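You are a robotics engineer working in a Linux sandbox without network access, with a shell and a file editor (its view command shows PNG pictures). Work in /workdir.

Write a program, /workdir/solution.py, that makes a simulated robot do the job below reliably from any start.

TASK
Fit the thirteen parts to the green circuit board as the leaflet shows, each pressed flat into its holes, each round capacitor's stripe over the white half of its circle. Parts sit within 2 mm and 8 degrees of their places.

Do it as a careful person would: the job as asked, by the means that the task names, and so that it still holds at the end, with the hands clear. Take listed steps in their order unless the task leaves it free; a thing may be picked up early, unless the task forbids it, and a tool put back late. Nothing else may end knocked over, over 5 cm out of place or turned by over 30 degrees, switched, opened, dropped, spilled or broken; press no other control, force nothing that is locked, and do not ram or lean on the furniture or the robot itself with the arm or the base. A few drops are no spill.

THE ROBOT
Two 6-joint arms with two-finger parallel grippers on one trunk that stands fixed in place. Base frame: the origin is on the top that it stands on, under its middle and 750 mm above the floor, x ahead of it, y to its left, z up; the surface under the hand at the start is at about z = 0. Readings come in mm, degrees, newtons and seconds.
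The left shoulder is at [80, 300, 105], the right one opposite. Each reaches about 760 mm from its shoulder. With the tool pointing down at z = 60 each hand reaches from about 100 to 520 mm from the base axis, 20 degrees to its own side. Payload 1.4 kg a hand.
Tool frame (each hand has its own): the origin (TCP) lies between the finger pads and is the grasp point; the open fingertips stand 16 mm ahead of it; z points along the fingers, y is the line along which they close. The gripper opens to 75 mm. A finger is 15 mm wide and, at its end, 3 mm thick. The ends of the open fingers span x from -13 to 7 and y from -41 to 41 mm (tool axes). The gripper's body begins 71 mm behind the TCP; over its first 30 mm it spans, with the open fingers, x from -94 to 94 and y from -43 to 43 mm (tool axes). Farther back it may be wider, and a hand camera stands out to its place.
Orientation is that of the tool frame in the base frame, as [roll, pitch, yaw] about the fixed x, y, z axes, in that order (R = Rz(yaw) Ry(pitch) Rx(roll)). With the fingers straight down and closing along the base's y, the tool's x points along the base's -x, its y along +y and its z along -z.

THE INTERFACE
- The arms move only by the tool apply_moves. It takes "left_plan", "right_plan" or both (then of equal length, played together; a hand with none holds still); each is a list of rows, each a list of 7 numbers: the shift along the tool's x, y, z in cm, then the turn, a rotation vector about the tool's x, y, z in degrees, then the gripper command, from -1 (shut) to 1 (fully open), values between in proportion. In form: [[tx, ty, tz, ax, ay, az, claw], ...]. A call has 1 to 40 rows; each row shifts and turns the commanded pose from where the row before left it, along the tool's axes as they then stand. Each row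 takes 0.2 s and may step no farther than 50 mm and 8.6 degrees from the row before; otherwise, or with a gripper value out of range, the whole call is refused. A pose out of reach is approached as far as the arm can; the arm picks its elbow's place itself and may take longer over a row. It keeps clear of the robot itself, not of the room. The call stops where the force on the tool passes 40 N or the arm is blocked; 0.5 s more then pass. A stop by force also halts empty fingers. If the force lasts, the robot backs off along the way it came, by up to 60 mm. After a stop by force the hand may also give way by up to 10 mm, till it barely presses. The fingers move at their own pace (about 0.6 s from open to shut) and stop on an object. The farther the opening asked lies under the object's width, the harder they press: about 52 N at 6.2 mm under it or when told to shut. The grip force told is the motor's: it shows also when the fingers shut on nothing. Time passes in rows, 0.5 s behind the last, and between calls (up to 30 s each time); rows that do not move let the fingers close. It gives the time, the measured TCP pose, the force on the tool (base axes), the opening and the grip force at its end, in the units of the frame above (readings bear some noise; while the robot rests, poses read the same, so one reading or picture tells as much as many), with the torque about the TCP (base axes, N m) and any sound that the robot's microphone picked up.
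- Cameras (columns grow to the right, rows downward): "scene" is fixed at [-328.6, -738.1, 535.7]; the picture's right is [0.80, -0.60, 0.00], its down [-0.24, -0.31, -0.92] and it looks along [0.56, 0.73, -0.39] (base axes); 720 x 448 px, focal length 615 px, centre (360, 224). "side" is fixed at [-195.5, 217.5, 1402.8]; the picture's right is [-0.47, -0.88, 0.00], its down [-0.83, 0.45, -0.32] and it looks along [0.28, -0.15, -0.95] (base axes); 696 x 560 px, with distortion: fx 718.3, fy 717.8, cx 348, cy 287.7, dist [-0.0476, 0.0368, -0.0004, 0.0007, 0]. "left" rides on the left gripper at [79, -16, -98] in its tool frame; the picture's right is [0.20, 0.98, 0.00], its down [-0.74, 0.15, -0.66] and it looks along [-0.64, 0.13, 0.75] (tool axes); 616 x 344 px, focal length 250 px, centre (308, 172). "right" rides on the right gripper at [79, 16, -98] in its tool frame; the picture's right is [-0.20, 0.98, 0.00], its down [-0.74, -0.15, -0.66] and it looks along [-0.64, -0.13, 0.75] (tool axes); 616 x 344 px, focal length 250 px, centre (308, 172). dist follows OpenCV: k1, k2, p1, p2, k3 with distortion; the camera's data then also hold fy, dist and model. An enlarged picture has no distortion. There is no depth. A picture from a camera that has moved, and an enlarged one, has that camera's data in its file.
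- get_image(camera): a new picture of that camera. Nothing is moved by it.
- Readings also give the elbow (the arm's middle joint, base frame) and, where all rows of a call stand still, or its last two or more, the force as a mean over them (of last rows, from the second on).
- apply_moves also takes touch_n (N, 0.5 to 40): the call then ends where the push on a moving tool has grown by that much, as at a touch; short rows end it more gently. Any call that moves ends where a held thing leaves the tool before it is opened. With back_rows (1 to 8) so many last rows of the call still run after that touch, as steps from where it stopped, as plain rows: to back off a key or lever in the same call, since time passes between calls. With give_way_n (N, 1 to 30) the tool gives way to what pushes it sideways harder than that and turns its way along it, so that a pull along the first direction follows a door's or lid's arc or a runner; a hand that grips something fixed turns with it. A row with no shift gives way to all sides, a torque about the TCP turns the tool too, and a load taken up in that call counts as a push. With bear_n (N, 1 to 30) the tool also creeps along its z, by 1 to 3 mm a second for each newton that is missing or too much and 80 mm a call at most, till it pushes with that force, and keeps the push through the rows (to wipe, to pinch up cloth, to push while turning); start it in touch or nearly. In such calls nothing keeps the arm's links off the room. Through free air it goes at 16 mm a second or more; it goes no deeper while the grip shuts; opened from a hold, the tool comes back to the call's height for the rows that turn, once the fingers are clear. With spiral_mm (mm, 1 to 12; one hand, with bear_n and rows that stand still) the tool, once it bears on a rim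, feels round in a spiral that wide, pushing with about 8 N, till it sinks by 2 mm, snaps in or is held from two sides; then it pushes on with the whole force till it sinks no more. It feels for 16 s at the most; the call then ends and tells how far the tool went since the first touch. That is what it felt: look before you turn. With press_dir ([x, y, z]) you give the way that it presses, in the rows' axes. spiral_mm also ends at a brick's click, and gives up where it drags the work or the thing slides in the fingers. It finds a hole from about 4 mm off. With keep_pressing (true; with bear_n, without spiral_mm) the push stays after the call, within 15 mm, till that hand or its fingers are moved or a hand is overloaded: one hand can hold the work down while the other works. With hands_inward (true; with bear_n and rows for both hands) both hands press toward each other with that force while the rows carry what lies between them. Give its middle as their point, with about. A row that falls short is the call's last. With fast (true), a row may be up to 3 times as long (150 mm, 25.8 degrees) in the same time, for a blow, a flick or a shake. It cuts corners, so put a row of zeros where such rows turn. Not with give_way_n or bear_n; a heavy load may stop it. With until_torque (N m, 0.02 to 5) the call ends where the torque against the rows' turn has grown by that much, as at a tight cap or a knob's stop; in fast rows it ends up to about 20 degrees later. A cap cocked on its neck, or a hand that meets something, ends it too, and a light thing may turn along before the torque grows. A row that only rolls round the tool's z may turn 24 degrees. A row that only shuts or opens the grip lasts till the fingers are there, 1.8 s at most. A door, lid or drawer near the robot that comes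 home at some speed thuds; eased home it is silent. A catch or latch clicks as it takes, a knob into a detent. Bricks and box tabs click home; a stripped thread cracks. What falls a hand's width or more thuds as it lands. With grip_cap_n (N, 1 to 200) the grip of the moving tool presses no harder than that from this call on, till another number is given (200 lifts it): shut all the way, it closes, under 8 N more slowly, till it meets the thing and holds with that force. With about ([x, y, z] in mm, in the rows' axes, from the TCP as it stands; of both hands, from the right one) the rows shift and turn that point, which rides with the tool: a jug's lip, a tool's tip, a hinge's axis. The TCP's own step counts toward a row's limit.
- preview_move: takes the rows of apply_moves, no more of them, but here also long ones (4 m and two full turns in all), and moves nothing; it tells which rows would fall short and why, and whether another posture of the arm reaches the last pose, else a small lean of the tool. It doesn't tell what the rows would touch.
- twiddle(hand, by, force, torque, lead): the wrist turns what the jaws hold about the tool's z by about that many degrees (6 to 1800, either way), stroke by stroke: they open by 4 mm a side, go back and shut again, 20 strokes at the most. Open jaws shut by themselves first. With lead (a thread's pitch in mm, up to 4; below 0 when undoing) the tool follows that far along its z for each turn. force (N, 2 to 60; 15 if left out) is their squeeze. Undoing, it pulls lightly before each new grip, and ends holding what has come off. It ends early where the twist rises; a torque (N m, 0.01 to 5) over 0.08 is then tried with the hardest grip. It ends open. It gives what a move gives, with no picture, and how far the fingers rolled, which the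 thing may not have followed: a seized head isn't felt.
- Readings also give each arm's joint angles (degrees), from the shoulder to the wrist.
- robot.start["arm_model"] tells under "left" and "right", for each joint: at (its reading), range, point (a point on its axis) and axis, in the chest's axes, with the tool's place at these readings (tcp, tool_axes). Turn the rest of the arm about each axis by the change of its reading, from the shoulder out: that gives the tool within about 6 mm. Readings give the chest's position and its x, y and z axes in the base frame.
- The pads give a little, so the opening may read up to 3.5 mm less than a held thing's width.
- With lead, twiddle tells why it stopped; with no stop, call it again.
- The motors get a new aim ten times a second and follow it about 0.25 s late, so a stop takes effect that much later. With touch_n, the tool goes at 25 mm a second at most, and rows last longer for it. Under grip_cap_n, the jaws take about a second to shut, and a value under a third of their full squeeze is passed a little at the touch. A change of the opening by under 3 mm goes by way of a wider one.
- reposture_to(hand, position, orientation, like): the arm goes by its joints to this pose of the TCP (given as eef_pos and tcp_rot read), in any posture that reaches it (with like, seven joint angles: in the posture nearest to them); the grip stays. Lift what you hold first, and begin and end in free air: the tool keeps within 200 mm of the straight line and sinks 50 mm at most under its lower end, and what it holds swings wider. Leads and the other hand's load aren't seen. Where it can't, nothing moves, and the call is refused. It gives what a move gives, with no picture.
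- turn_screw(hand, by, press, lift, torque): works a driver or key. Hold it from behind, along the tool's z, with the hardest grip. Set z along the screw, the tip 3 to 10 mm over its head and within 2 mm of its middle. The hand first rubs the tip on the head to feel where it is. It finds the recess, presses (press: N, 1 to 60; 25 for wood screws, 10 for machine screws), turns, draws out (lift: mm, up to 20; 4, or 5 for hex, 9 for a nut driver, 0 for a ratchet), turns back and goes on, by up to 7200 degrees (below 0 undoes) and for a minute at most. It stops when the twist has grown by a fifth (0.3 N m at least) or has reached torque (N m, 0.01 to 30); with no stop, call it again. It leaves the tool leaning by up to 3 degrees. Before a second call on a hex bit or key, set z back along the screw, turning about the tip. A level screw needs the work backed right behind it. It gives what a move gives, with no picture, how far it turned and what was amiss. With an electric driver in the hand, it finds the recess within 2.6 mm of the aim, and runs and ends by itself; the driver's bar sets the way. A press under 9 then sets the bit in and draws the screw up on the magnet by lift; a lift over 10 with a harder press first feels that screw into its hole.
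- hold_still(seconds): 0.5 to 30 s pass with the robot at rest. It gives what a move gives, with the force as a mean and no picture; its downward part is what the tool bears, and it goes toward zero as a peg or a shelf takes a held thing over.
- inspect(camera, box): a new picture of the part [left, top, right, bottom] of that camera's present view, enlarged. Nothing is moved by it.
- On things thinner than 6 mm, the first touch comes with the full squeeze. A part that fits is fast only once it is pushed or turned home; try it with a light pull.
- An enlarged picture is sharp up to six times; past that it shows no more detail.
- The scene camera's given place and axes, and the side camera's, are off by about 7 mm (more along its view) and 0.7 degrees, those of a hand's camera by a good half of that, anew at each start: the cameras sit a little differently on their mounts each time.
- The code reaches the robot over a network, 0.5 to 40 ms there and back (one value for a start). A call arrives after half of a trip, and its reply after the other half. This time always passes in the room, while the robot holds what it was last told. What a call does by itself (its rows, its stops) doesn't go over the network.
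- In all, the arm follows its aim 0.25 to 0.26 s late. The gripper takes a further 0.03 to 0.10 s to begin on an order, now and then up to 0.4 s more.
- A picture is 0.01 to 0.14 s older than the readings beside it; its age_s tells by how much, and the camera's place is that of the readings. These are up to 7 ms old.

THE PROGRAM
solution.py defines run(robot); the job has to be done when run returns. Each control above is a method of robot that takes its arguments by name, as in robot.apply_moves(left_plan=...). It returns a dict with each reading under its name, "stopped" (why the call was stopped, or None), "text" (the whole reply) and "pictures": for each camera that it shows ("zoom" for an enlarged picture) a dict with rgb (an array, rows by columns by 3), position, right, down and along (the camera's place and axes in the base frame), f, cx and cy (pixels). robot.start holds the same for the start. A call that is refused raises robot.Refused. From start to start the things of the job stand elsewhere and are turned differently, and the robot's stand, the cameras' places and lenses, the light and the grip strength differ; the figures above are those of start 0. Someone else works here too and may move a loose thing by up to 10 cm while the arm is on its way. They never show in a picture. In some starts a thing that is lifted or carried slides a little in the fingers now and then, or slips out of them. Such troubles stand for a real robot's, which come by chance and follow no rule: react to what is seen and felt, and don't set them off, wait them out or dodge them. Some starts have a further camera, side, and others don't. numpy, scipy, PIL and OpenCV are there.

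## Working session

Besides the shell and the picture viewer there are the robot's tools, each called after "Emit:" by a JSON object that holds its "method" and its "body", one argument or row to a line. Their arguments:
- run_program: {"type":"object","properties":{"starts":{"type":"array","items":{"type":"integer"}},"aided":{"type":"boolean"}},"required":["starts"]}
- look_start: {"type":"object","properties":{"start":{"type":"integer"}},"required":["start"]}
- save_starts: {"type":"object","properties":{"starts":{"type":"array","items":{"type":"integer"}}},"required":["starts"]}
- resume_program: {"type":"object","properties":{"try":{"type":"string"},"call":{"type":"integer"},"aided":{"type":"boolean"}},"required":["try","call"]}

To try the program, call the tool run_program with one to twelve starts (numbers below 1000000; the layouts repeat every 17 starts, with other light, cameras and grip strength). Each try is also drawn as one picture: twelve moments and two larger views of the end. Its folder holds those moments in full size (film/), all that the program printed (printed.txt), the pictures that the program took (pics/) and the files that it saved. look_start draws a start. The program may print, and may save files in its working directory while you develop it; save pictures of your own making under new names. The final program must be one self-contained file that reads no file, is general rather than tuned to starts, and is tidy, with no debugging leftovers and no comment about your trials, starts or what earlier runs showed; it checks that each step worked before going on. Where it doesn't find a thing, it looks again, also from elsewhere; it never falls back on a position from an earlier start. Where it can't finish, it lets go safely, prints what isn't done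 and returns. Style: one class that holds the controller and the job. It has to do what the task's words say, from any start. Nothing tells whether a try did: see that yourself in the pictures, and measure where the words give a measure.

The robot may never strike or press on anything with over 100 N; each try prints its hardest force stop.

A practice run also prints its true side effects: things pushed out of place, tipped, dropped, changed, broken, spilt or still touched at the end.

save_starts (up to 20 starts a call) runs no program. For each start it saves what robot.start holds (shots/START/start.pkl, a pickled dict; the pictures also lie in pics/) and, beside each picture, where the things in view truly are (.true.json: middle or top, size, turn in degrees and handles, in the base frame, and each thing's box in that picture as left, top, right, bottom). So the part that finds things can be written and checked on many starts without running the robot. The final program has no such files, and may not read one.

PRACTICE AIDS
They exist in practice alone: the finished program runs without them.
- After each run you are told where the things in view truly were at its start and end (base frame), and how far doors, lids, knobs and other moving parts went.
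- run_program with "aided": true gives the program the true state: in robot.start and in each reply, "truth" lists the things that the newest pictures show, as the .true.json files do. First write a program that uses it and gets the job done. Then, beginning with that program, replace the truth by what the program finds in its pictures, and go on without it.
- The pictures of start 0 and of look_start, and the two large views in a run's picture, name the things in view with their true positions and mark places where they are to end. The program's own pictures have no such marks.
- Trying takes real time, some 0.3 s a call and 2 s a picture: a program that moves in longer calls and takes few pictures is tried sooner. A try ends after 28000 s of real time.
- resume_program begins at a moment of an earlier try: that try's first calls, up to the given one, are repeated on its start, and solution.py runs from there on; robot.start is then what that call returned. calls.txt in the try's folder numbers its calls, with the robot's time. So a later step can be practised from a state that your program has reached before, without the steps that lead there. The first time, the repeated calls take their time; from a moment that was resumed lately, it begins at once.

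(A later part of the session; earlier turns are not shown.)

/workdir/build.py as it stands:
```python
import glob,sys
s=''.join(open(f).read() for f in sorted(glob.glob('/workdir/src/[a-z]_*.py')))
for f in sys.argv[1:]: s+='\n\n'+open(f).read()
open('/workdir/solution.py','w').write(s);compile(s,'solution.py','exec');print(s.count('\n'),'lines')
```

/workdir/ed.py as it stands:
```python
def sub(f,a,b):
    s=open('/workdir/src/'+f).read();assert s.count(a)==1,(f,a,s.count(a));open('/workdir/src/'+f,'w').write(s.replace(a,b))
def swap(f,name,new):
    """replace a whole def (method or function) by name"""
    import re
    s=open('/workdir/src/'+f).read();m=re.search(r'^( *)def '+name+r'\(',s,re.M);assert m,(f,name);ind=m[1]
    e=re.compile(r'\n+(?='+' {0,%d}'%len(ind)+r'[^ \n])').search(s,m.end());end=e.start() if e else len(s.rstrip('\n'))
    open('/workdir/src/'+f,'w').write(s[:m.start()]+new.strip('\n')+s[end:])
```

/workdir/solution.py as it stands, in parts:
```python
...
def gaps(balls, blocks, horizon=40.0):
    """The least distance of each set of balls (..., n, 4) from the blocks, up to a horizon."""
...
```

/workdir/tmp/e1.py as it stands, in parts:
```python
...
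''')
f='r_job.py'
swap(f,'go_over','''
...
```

Emit:
{"method": "run_program", "body": {
  "starts": [282,247]
}}

```text
start 282: the program ran to its end; ended at 503 s after 425 calls; force stops 0; side effects: none; picture: runs/044_start282/film.png
truly, at the start (base frame, mm): black mains inlet middle [340.0, 326.0, 8.0], turned -124.0 degrees; yellow film capacitor middle [317.0, 414.0, 19.0], turned -84.0 degrees; blue varistor middle [375.0, 299.0, 4.0], turned 92.0 degrees; mains choke middle [172.0, 559.0, 14.0], turned -29.0 degrees; large black capacitor middle [123.0, 198.0, 18.0], turned -42.0 degrees; silver heat sink middle [183.0, 308.0, 7.0], turned -81.0 degrees; yellow transformer middle [299.0, 571.0, 17.0], turned 75.0 degrees; black heat sink middle [364.0, 140.0, 7.0], turned 43.0 degrees; green terminal block middle [258.0, -214.0, 6.0], turned 73.0 degrees; copper rod coil middle [104.0, 65.0, 7.0], turned 162.0 degrees; small green capacitor middle [62.0, 96.0, 6.0], turned -36.0 degrees; small green capacitor middle [411.0, -91.0, 6.0], turned -53.0 degrees; small green capacitor middle [167.0, 110.0, 6.0], turned 17.0 degrees; yellow-label wall adapter middle [346.0, -304.0, 13.0], turned -94.0 degrees; leaflet middle [505.0, 226.0, 133.0], turned -91.0 degrees; yellow-ring barrel plug middle [352.0, -363.0, 6.0], turned -94.0 degrees
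truly, at the end (base frame, mm): black mains inlet middle [340.0, 326.0, 8.0], turned -124.0 degrees; yellow film capacitor middle [317.0, 414.0, 19.0], turned -84.0 degrees; blue varistor middle [116.0, -85.0, 4.0], turned -146.0 degrees; mains choke middle [172.0, 559.0, 14.0], turned -29.0 degrees; large black capacitor middle [123.0, 198.0, 18.0], turned -42.0 degrees; silver heat sink middle [183.0, 308.0, 7.0], turned -81.0 degrees; yellow transformer middle [299.0, 571.0, 17.0], turned 75.0 degrees; black heat sink middle [306.0, 118.0, 36.0], turned -90.0 degrees; green terminal block middle [258.0, -214.0, 6.0], turned 73.0 degrees; copper rod coil middle [104.0, 65.0, 7.0], turned 162.0 degrees; small green capacitor middle [62.0, 96.0, 6.0], turned -36.0 degrees; small green capacitor middle [411.0, -91.0, 6.0], turned -53.0 degrees; small green capacitor middle [167.0, 110.0, 6.0], turned 17.0 degrees; red-label wall adapter middle [346.0, -439.0, 13.0], turned -87.0 degrees; yellow-label adapter lead middle [249.0, -331.0, 4.0]; small spares box middle [445.0, 549.0, 51.0], turned -91.0 degrees
Not fitted: terminal, inlet, varistor, film capacitor, coil, choke, small capacitor, small capacitor, small capacitor, transformer, large capacitor, silver heat sink

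start 247: the program ran to its end; ended at 540 s after 435 calls; force stops 0; side effects: none; picture: runs/044_start247/film.png
truly, at the start (base frame, mm): black mains inlet middle [79.0, 103.0, 8.0], turned -166.0 degrees; yellow film capacitor middle [347.0, 284.0, 19.0], turned 141.0 degrees; blue varistor middle [194.0, 379.0, 4.0], turned 155.0 degrees; mains choke middle [170.0, 136.0, 14.0], turned -97.0 degrees; large black capacitor middle [135.0, 45.0, 18.0], turned 64.0 degrees; silver heat sink middle [149.0, 275.0, 7.0], turned -72.0 degrees; yellow transformer middle [242.0, 440.0, 17.0], turned -64.0 degrees; black heat sink middle [303.0, -114.0, 18.0], turned 21.0 degrees; green terminal block middle [358.0, -181.0, 20.0], turned 145.0 degrees; copper rod coil middle [222.0, -172.0, 23.0], turned -180.0 degrees; small green capacitor middle [231.0, -374.0, 6.0], turned 159.0 degrees; small green capacitor middle [182.0, 45.0, 6.0], turned 154.0 degrees; small green capacitor middle [142.0, -57.0, 6.0], turned -28.0 degrees; small spares box middle [448.0, 335.0, 51.0], turned -90.0 degrees; small spares box middle [445.0, 335.0, 17.0], turned -92.0 degrees; small spares box middle [445.0, 399.0, 51.0], turned -91.0 degrees
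truly, at the end (base frame, mm): black mains inlet middle [79.0, 103.0, 8.0], turned -166.0 degrees; yellow film capacitor middle [347.0, 284.0, 19.0], turned 141.0 degrees; blue varistor middle [194.0, 379.0, 4.0], turned 155.0 degrees; mains choke middle [170.0, 136.0, 14.0], turned -97.0 degrees; large black capacitor middle [135.0, 45.0, 18.0], turned 64.0 degrees; silver heat sink middle [149.0, 275.0, 7.0], turned -72.0 degrees; yellow transformer middle [242.0, 440.0, 17.0], turned -64.0 degrees; black heat sink middle [123.0, -124.0, 7.0], turned 155.0 degrees; green terminal block middle [301.0, -70.0, 27.0], turned -89.0 degrees; copper rod coil middle [222.0, -172.0, 23.0], turned -180.0 degrees; small green capacitor middle [231.0, -374.0, 6.0], turned 159.0 degrees; small green capacitor middle [182.0, 45.0, 6.0], turned 154.0 degrees; small green capacitor middle [142.0, -57.0, 6.0], turned -28.0 degrees; yellow-label adapter lead middle [249.0, -481.0, 4.0]; red-label wall adapter middle [346.0, -589.0, 13.0], turned -87.0 degrees; yellow-label wall adapter middle [346.0, -454.0, 13.0], turned -94.0 degrees
Not fitted: inlet, varistor, film capacitor, coil, choke, small capacitor, small capacitor, small capacitor, transformer, large capacitor, silver heat sink, black heat sink
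```

```bash
cd /workdir; for s in 282 247; do echo == $s; grep -v "fit \[\|land\|trail\|??" runs/044_start$s/log.txt | cut -c1-170 | sed -n '/scanned/,$p' | grep -v "examine.*nothing"; done | head -110
```

```text
== 282
[196 220s cpu 8] scanned 16
[204 232s cpu 14] examine [177. 309.   0.] silver heat sink [180. 305.   6.] up [ 0.    1.   -0.01] sup 0.62 col 0.11 score 212 pins 20.8
[211 241s cpu 15] examine [360. 135.   0.] black heat sink [360. 136.   8.] up [-0.  1. -0.] sup 0.61 col 0.79 score 359 pins 14.1
[217 249s cpu 17] examine [333. 327.   0.] inlet [336. 322.   8.] up [-1.   -0.01  0.  ] sup 0.55 col 0.80 score 229 pins 8.4
[223 255s cpu 18] examine [300. 570.   0.] transformer [296. 568.  19.] up [-0.    0.01  1.  ] sup 0.67 col 0.82 score 494 pins 0.0
[229 260s cpu 19] examine [171. 555.   0.] choke [169. 555.  12.] up [-0. -0.  1.] sup 0.60 col 0.86 score 255 pins 0.0
[235 267s cpu 20] examine [315. 408.   0.] film capacitor [314. 410.  19.] up [-1. -0.  0.] sup 0.72 col 0.93 score 246 pins 11.6
[242 274s cpu 21] examine [372. 300.   0.] varistor [372. 295.   3.] up [ 1.    0.   -0.01] sup 0.69 col 0.95 score 186 pins 15.4
[248 281s cpu 22] examine [120. 198.   0.] large capacitor [119. 195.  18.] up [0. 0. 1.] sup 0.70 col 0.14 score 197 pins 0.0
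[254 287s cpu 23] examine [159. 111.   0.] small capacitor [163. 107.   6.] up [-0.03 -1.   -0.01] sup 0.62 col 0.70 score 140 pins 5.7
[260 293s cpu 24] examine [99. 63.  0.] coil [100.  62.   9.] up [ 0.04 -1.   -0.03] sup 0.58 col 0.84 score 112 pins 11.5
[266 298s cpu 25] examine [ 63. 102.   0.] small capacitor [58. 93.  7.] up [-0.2  -0.98  0.02] sup 0.59 col 0.71 score 139 pins 5.1
[281 318s cpu 28] examine [ 255. -216.    0.] terminal [ 253. -217.    5.] up [-1.    0.02 -0.01] sup 0.70 col 0.97 score 163 pins 8.3
[293 329s cpu 30] examine [402. -96.   0.] small capacitor [406. -95.   5.] up [-0.84 -0.55  0.01] sup 0.68 col 0.62 score 172 pins 7.7
[315 352s cpu 35] examine [357. 342.   0.] inlet [336. 322.   8.] up [-1.    0.02  0.01] sup 0.69 col 0.82 score 103 pins 8.8
[321 361s cpu 37] surveyed, lacking [] oddments 2
  TROUBLE Missing forced hem @ ['advance', 'take']
   plan left cost 0.3 at [372. 297.   3.] up [ 1.    0.   -0.01] tip [-1.5  0.   8. ] lean 1 open 32
[321 361s cpu 37] pick
     grasp opening 17.0 of 18.0 force 60
     rise_over 90 0
[331 375s cpu 37] put_down left
[344 395s cpu 39] examine [362. 135.   8.] black heat sink [360. 136.   7.] up [-0.01  1.   -0.01] sup 0.58 col 0.89 score 424 pins 24.9
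   plan left cost 4.2 at [361. 135.   8.] up [-0.01  1.   -0.01] tip [ 0.  -4.7 26.2] lean 19 open 50
[344 395s cpu 39] pick
     grasp opening 35.0 of 36.0 force 59
     rise_over 90 0
[352 406s cpu 39] hand_over left cost 3.3 taken tip [-0.1  0.  21.6] z [-0.34  0.   -0.94]
     grasp opening 12.6 of 14.0 force 60
[370 430s cpu 40] insert right tip [ 0.6 -0.3 22. ] z [-0.33 -0.02 -0.94]
    lookouts 70 [0.9  0.9  0.89]
     across depth 0.21 side 0.01 turn [ 0.21  0.44 -0.01]
     #392 board right [-0.36 -1.38 -0.25 -0.02 -0.04  0.1 ] sup 0.74 len 927 dist 207
     across depth 0.52 side 0.17 turn [0.34 0.24 0.  ]
     across depth -0.04 side 0.46 turn [-0.48 -0.28  0.21]
    line_up calls 18 miss 0.49 way 4.5 bias [-0.01 -0.14  0.02 -0.29 -0.12  0.05]
  !! call 403 heard snap
    press 5.0 kin [-0.06  0.43 -0.05] [0.53 0.58 0.45] F [0.4, 1.4, 6.5]
    press 14.0 kin [-1.08  1.02 -0.79] [0.41 0.55 0.65] F [-2.7, -1.8, 13.0]
     rise_over inf 30
[407 481s cpu 43] measure
   MEASURED black heat sink [-0.09  0.21 -0.37  0.24  0.68  0.54]
[416 491s cpu 44] done black heat sink
[416 491s cpu 44] ========= black heat sink
[416 491s cpu 44] measure
   MEASURED black heat sink [ 0.03 -0.07  0.08 -0.69 -0.08  0.74]
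[422 495s cpu 44] done black heat sink
[425 502s cpu 44] end rss 232
== 247
[196 204s cpu 7] scanned 16
[202 210s cpu 13] examine [ 309. -109.    0.] black heat sink [ 313. -106.   18.] up [ 0.01  0.99 -0.13] sup 0.66 col 0.84 score 478 pins 17.8
[208 219s cpu 14] examine [ 369. -172.    0.] terminal [ 369. -173.   20.] up [-0.02 -0.01  1.  ] sup 0.58 col 0.55 score 104 pins 0.0
[214 224s cpu 14] examine [ 231. -163.    0.] coil [ 232. -165.   23.] up [0.02 0.05 1.  ] sup 0.77 col 0.69 score 135 pins 0.0
[220 230s cpu 15] examine [ 243. -367.    0.] small capacitor [ 244. -367.    6.] up [-0.05 -1.   -0.01] sup 0.71 col 0.50 score 153 pins 9.6
[233 244s cpu 17] examine [150. -52.   0.] small capacitor [150. -51.   5.] up [-0.05 -1.   -0.02] sup 0.66 col 0.61 score 141 pins 15.0
[239 252s cpu 18] examine [141.  50.   0.] large capacitor [143.  51.  17.] up [ 0. -0.  1.] sup 0.79 col 0.36 score 295 pins 0.0
[247 263s cpu 20] examine [150. 278.   0.] silver heat sink [157. 282.   7.] up [-0.01  1.   -0.01] sup 0.61 col 0.22 score 257 pins 23.1
[253 269s cpu 21] examine [246. 446.   0.] transformer [246. 449.  15.] up [0. 0. 1.] sup 0.65 col 0.83 score 494 pins 0.0
[259 276s cpu 22] examine [195. 386.   0.] varistor [199. 388.   2.] up [ 1.   -0.01 -0.03] sup 0.66 col 0.96 score 170 pins 17.2
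[266 282s cpu 23] examine [354. 290.   0.] film capacitor [352. 292.  19.] up [-1.    0.01  0.01] sup 0.69 col 0.95 score 231 pins 8.4
[272 288s cpu 25] examine [177. 146.   0.] choke [177. 143.  14.] up [-0.  0.  1.] sup 0.58 col 0.62 score 211 pins 0.0
[278 294s cpu 26] examine [ 87. 110.   0.] inlet [ 86. 109.   7.] up [ 0.33 -0.    0.94] sup 0.69 col 0.36 score 207 pins 0.0
[284 299s cpu 27] examine [189.  53.   0.] small capacitor [189.  51.   7.] up [-0.04 -1.   -0.01] sup 0.71 col 0.58 score 154 pins 15.1
[351 380s cpu 39] surveyed, lacking [] oddments 3
  TROUBLE Missing forced hem @ ['advance', 'take']
   plan right cost 0.2 at [ 314. -108.   19.] up [ 0.01  0.99 -0.13] tip [ 0. -6. 14.] lean 7 open 50
[351 380s cpu 39] pick
     grasp opening 35.1 of 36.0 force 54
     rise_over 90 0
[359 390s cpu 40] put_down right
[372 408s cpu 40] examine [ 369. -173.   22.] terminal [ 368. -173.   20.] up [-0.01  0.    1.  ] sup 0.64 col 0.46 score 120 pins 0.0
   plan right cost 0.2 at [ 368. -173.   22.] up [-0.01  0.    1.  ] tip [-0.3  0.   6. ] lean 11 open 30
[372 408s cpu 40] pick
     grasp opening 15.2 of 16.0 force 54
[381 422s cpu 40] work_loose
     strain lead [ 0.   -7.46 -5.8   0.46 -1.94 -0.08] F [1.7, 1.0, -29.7]
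    worked loose True in 61 s moved [27.91 16.45 74.47] F [-0.6, -0.3, 1.0]
     rise_over 90 0
[390 483s cpu 41] insert right tip [0.2 0.1 6.3] z [-0.17 -0.   -0.99]
    lookouts 70 [0.74 0.74 0.73]
     across depth -0.83 side 0.09 turn [-0.36  0.77 -0.35]
     across depth 0.11 side 0.10 turn [-0.67  0.57 -0.31]
     across depth -0.12 side 0.09 turn [-0.09 -0.09 -0.19]
    line_up calls 12 miss 0.29 way 3.8 bias [-0.17  0.18 -0.27  0.09 -0.26 -0.27]
  !! call 414 heard snap
    press 5.0 kin [-0.69  0.49 -0.17] [-0.6  -0.34  0.07] F [1.2, -0.4, 2.4]
    press 14.0 kin [-0.68  0.91 -0.04] [-0.53 -0.26  0.1 ] F [0.6, 1.0, 14.4]
     rise_over inf 29
[418 516s cpu 42] measure
   MEASURED terminal [ 0.17  0.02 -0.16  0.05 -0.53  0.63]
[427 529s cpu 42] done terminal
[427 529s cpu 42] ========= terminal
[427 529s cpu 42] measure
   MEASURED terminal [-0.08  0.01 -0.68 -0.29  2.14  0.56]
[433 535s cpu 42] done terminal
[435 540s cpu 42] end rss 232
```

Emit:
{"method": "resume_program", "body": {
  "try": "043_start264",
  "call": 592
}}

```text
start 264: the program ran to its end; ended at 1266 s after 426 calls; force stops 0; side effects: none; picture: runs/045_start264/film.png
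truly, at the start (base frame, mm): black mains inlet middle [79.0, 103.0, 8.0], turned -166.0 degrees; yellow film capacitor middle [347.0, 284.0, 19.0], turned 141.0 degrees; blue varistor middle [194.0, 379.0, 4.0], turned 155.0 degrees; mains choke middle [170.0, 136.0, 14.0], turned -97.0 degrees; large black capacitor middle [135.0, 45.0, 18.0], turned 64.0 degrees; silver heat sink middle [149.0, 275.0, 7.0], turned -72.0 degrees; yellow transformer middle [242.0, 440.0, 17.0], turned -64.0 degrees; black heat sink middle [303.0, -114.0, 18.0], turned 21.0 degrees; green terminal block middle [358.0, -181.0, 20.0], turned 145.0 degrees; copper rod coil middle [222.0, -172.0, 23.0], turned -180.0 degrees; small green capacitor middle [231.0, -374.0, 6.0], turned 159.0 degrees; small green capacitor middle [182.0, 45.0, 6.0], turned 154.0 degrees; small green capacitor middle [142.0, -57.0, 6.0], turned -28.0 degrees; small spares box middle [448.0, 335.0, 51.0], turned -90.0 degrees; small spares box middle [445.0, 335.0, 17.0], turned -92.0 degrees; small spares box middle [445.0, 399.0, 51.0], turned -91.0 degrees
truly, at the end (base frame, mm): black mains inlet middle [251.0, 128.0, 27.0], turned -90.0 degrees; yellow film capacitor middle [297.0, 124.0, 29.0], turned 90.0 degrees; blue varistor middle [297.0, 94.0, 30.0], turned -91.0 degrees; mains choke middle [170.0, 136.0, 14.0], turned -97.0 degrees; large black capacitor middle [135.0, 45.0, 18.0], turned 64.0 degrees; silver heat sink middle [149.0, 275.0, 7.0], turned -72.0 degrees; yellow transformer middle [242.0, 440.0, 17.0], turned -64.0 degrees; black heat sink middle [104.0, -115.0, 7.0], turned 59.0 degrees; green terminal block middle [301.0, -70.0, 27.0], turned -90.0 degrees; copper rod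 coil middle [269.0, -60.0, 31.0], turned -89.0 degrees; small green capacitor middle [231.0, -374.0, 6.0], turned 159.0 degrees; small green capacitor middle [182.0, 45.0, 6.0], turned 154.0 degrees; small green capacitor middle [142.0, -57.0, 6.0], turned -28.0 degrees; yellow-label adapter lead middle [249.0, -481.0, 4.0]; red-label wall adapter middle [346.0, -589.0, 13.0], turned -87.0 degrees; yellow-label wall adapter middle [346.0, -454.0, 13.0], turned -94.0 degrees
Not fitted: terminal, inlet, varistor, film capacitor, choke, small capacitor, small capacitor, small capacitor, transformer, large capacitor, silver heat sink, black heat sink
```

```bash
cd /workdir; export OMP_NUM_THREADS=1; grep -v "fit \[\|land\|trail\|??" runs/045_start264/log.txt | cut -c1-170 | sed -n '/surveyed/,$p' | head -50; python3 build.py; python3 -m pyflakes solution.py 2>&1 | head; diff final_042.py solution.py; awk 'length>140' solution.py | wc -l
```

```text
[320 1116s cpu 41] surveyed, lacking [] oddments 4
   MARKED ['black heat sink']
  TROUBLE Missing no hand can take the coil @ ['advance', 'take', 'take']
   plan right cost 0.3 at [ 313. -109.   18.] up [-0.    0.99 -0.13] tip [ 0.  -4.5 14. ] lean 8 open 50
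[320 1116s cpu 53] pick
     grasp opening 34.9 of 36.0 force 54
     rise_over 90 15
[331 1147s cpu 54] put_down right
[344 1163s cpu 54] examine [ 275. -115.    6.] coil [ 278. -109.    9.] up [ 0.56 -0.83 -0.02] sup 0.71 col 0.75 score 134 pins 6.5
   plan right cost 4.8 at [ 275. -109.    9.] up [ 0.56 -0.83 -0.02] tip [-2.6  2.2  3. ] lean 15 open 20
[344 1163s cpu 58] pick
     grasp opening 11.5 of 13.2 force 54
     rise_over 90 25
[353 1177s cpu 59] hand_over right cost 2.5 taken tip [ 0.8  1.4 13.3] z [ 0.09  0.15 -0.98]
     grasp opening 11.8 of 13.2 force 54
[371 1200s cpu 59] present left
     roll #380 [0.04 0.02 0.03] sup 0.69 col 0.51 slides [0.   0.   3.28 4.07]
     pin roll #380 eye [-0.47 -0.06 -0.88] -0.6 w 0.61
     pin roll #383 eye [-0.74  0.04 -0.67] -0.7 w 0.83
    PRESENTED turn [ 0.62 -0.73 -1.44]
[383 1216s cpu 60] insert left tip [ 1.   0.8 14.1] z [ 0.08  0.14 -0.99]
     #388 board left [-0.32 -0.85  1.59 -0.02  0.17  0.13] sup 0.76 len 573 dist 190
     #390 board left [ 0.13  1.34 -0.31  0.19  0.19 -0.02] sup 0.83 len 610 dist 164
    lookouts 70 [0.52 0.49 0.49]
     across depth -0.37 side 0.06 turn [ 3.18 -0.97 -0.  ]
     across depth 0.30 side 0.09 turn [ 0.54 -0.29  0.  ]
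    line_up calls 6 miss 0.38 way 5.6 bias [-0.08  0.18 -0.21 -0.03 -0.06  0.08]
  !! call 402 heard snap
    press 5.0 kin [ 0.98  0.01 -0.01] [-0.07  1.16 -0.13] F [3.2, -4.4, 8.4]
    press 14.0 kin [ 1.17 -0.03  0.57] [-0.18  0.68 -0.2 ] F [3.1, -2.2, 17.4]
     rise_over inf 29
[406 1246s cpu 61] measure
     #412 board right [ 1.28  1.14 -0.21  0.41  0.04 -0.04] sup 0.84 len 589 dist 260
   MEASURED coil [ 0.5  -0.02  0.24 -0.01 -1.08  0.  ]
[415 1258s cpu 61] done coil
[415 1258s cpu 61] ========= coil
[415 1258s cpu 61] measure
   MEASURED coil [ 0.18 -0.02  0.2   0.09  0.02  0.  ]
[422 1262s cpu 61] done coil
[424 1266s cpu 61] end rss 240
2970 lines
python3.13: No module named pyflakes
785a786,801
> def pin_evidence(kind, fit, views):
>     """How much the views speak for pins, as thin bright lines, where a fit leaves them in sight."""
>     spots = (kind.tips[:, None] * np.c_[np.ones((6, 2)), np.linspace(0.15, 0.8, 6)]).reshape(-1, 3)
>     total = 0.0
>     for view, slide in zip(views, fit.slides):
>         P, eye = shift(view.camera[:3, :2] @ slide) @ fit.pose, view.camera[:3, 3]
>         points, across = carry(P, spots), np.cross(P[:3, 2], unit(P[:3, 3] - eye))
>         seen = ~hidden(kind.model.body, spots, carry(inv(P), [eye])[0], 0.2)
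>         seen &= unscreened(view, points) & in_picture(view, project(view, points)[0])
>         light = sample(tones(view), project(view, points[:, None] + np.arange(-7, 8)[:, None] / 4 * unit(across))[0])[..., 0]
>         ridge = (light[:, 4:-4] - np.maximum(light[:, :-8], light[:, 8:])).clip(0)
>         shown = (ridge ** 2 / (ridge ** 2 + 2 * EDGE_STEP ** 2) - 0.25) * seen[:, None]
>         total += shown.reshape(len(kind.tips), 6, -1).sum(1).max(1).sum() * np.linalg.norm(across)
>     return total
> 
> 
787c803
<     """Try the poses in which a part's body looks alike, and keep the best; its lead tells how clear that is."""
---
>     """Try the poses in which a part's body looks alike, and keep the one that fits best, its pins above all."""
795,801c811,812
<     best = best_fit(fits)
<     rival = best_fit(f for f in fits if f and angle_between(f.pose, best.pose @ kind.symmetries).min() > 25)
<     lead = best.score - (rival.score if rival else 0)
<     best = polish(model, best.pose, views, maps, FINE, slides=best.slides)
<     if best:
<         best.lead = lead
<     return best
---
>     best = max(filter(None, fits), key=lambda twin: twin.score + 3 * pin_evidence(kind, twin, views))
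>     return polish(model, best.pose, views, maps, FINE, slides=best.slides)
2004c2015,2016
<         part = Record(kind=fit.kind, quality=fit.quality, slot=None, grip=None, fitted=False, fast=False, sure=True, hemmed=False)
---
>         part = Record(kind=fit.kind, quality=fit.quality, slot=None, grip=None, fitted=False, fast=False, sure=True,
>                       hemmed=False, in_way=False)
2195c2207
<             offer(hand, k[0], option.cost[k[0]] + DETOUR)
---
>             offer(hand, k[0], option.cost[k[0]] + DETOUR * (not part.in_way))
2508a2521,2529
>     def rise_over(self, hand, radius):
>         """Go up until the fingers and their load are well above the fitted parts within a radius."""
>         near = [part for part in self.parts if part.fitted and distance(part.pose, self.tool(hand)) < radius]
>         level = 16 + max((carry(part.pose, part.kind.body)[:, 2].max() for part in near), default=-np.inf)
>         for _ in range(3):
>             lack = level - self.height(hand, self.true_joints(hand))
>             if lack > 5:
>                 self.rise(hand, lack)
> 
2531a2553,2554
>         with suppress(Stopped):
>             self.rise_over(hand, 90)
2622c2645
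<         part.sure = False
---
>         part.sure = part.in_way = False
2711,2715c2734
<         level = 18 + max(carry(other.pose, other.kind.body)[:, 2].max() for other in self.parts if other.fitted)
<         for _ in range(3):
<             lack = level - carry(self.tool(hand), [[0, 0, TIP]])[0, 2]
<             if lack > 5:
<                 self.rise(hand, lack)
---
>         self.rise_over(hand, np.inf)
2754a2774,2777
>         elif fit:
>             twin = settle_twins(kind, fit, views, maps)
>             if convincing(twin) and twin.pose[2, 2] < 0 and pin_evidence(kind, twin, views) > 8:
>                 fit = twin
2787a2811,2812
>             if not part.in_way:
>                 self.mark_neighbour(part)
2789a2815,2821
>     def mark_neighbour(self, part):
>         """Mark one of the loose parts that lie close by another, to be laid elsewhere."""
>         body = as_balls(carry(part.pose, part.kind.body))
>         near = [other for other in self.loose() if other is not part and gaps(body, [other.block], 60.0) < 45]
>         if near:
>             min(near, key=lambda other: gaps(body, [other.block], 60.0) + self.rng.uniform(0, 20)).in_way = True
> 
2795,2797c2827
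<         if part.strikes > 3:
<             self.put_down(hand, part)
<         elif handover and handover.cost + 2 * part.handovers < direct:
---
>         if handover and handover.cost + 2 * part.handovers < direct:
2818c2848,2850
<         if hand:
---
>         if hand and (part.in_way or part.strikes > 3):
>             self.put_down(hand, part)
>         elif hand:
2850a2883,2890
>     def next_part(self, name, slot):
>         """The part to work on for a place: the one in it, else a held one, one that is in the way, or the nearest of its kind."""
>         def rank(part):
>             return not self.holder(part), not part.in_way, distance(part.pose, self.board @ slot)
> 
>         loose = (part for part in self.parts if not part.fitted and (part.in_way or part.kind.name == name))
>         return self.occupant(slot) or min(loose, key=rank, default=None)
> 
2857,2859c2897
<             self.goals, part = [], self.occupant(slot)
<             loose = (part for part in self.parts if part.kind.name == name and not part.fitted)
<             part = part or min(loose, key=lambda part: (not self.holder(part), distance(part.pose, self.board @ slot)), default=None)
---
>             self.goals, part = [], self.next_part(name, slot)
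0
```

```bash
cd /workdir; export OMP_NUM_THREADS=1; python3 - <<'E'
from ed import *
sub('r_job.py','if other is not part and gaps(body, [other.block], 60.0) < 45]','if other is not part and other.block and gaps(body, [other.block], 60.0) < 45]')
E
python3 build.py; awk 'length>140' solution.py | wc -l; python3 -c "
import solution"; grep -n "open(\|pickle\|OPT\|truth" solution.py | head; cp solution.py final_046.py; rm -rf src_bak_run046; cp -r src src_bak_run046
```

```text
2970 lines
0
```

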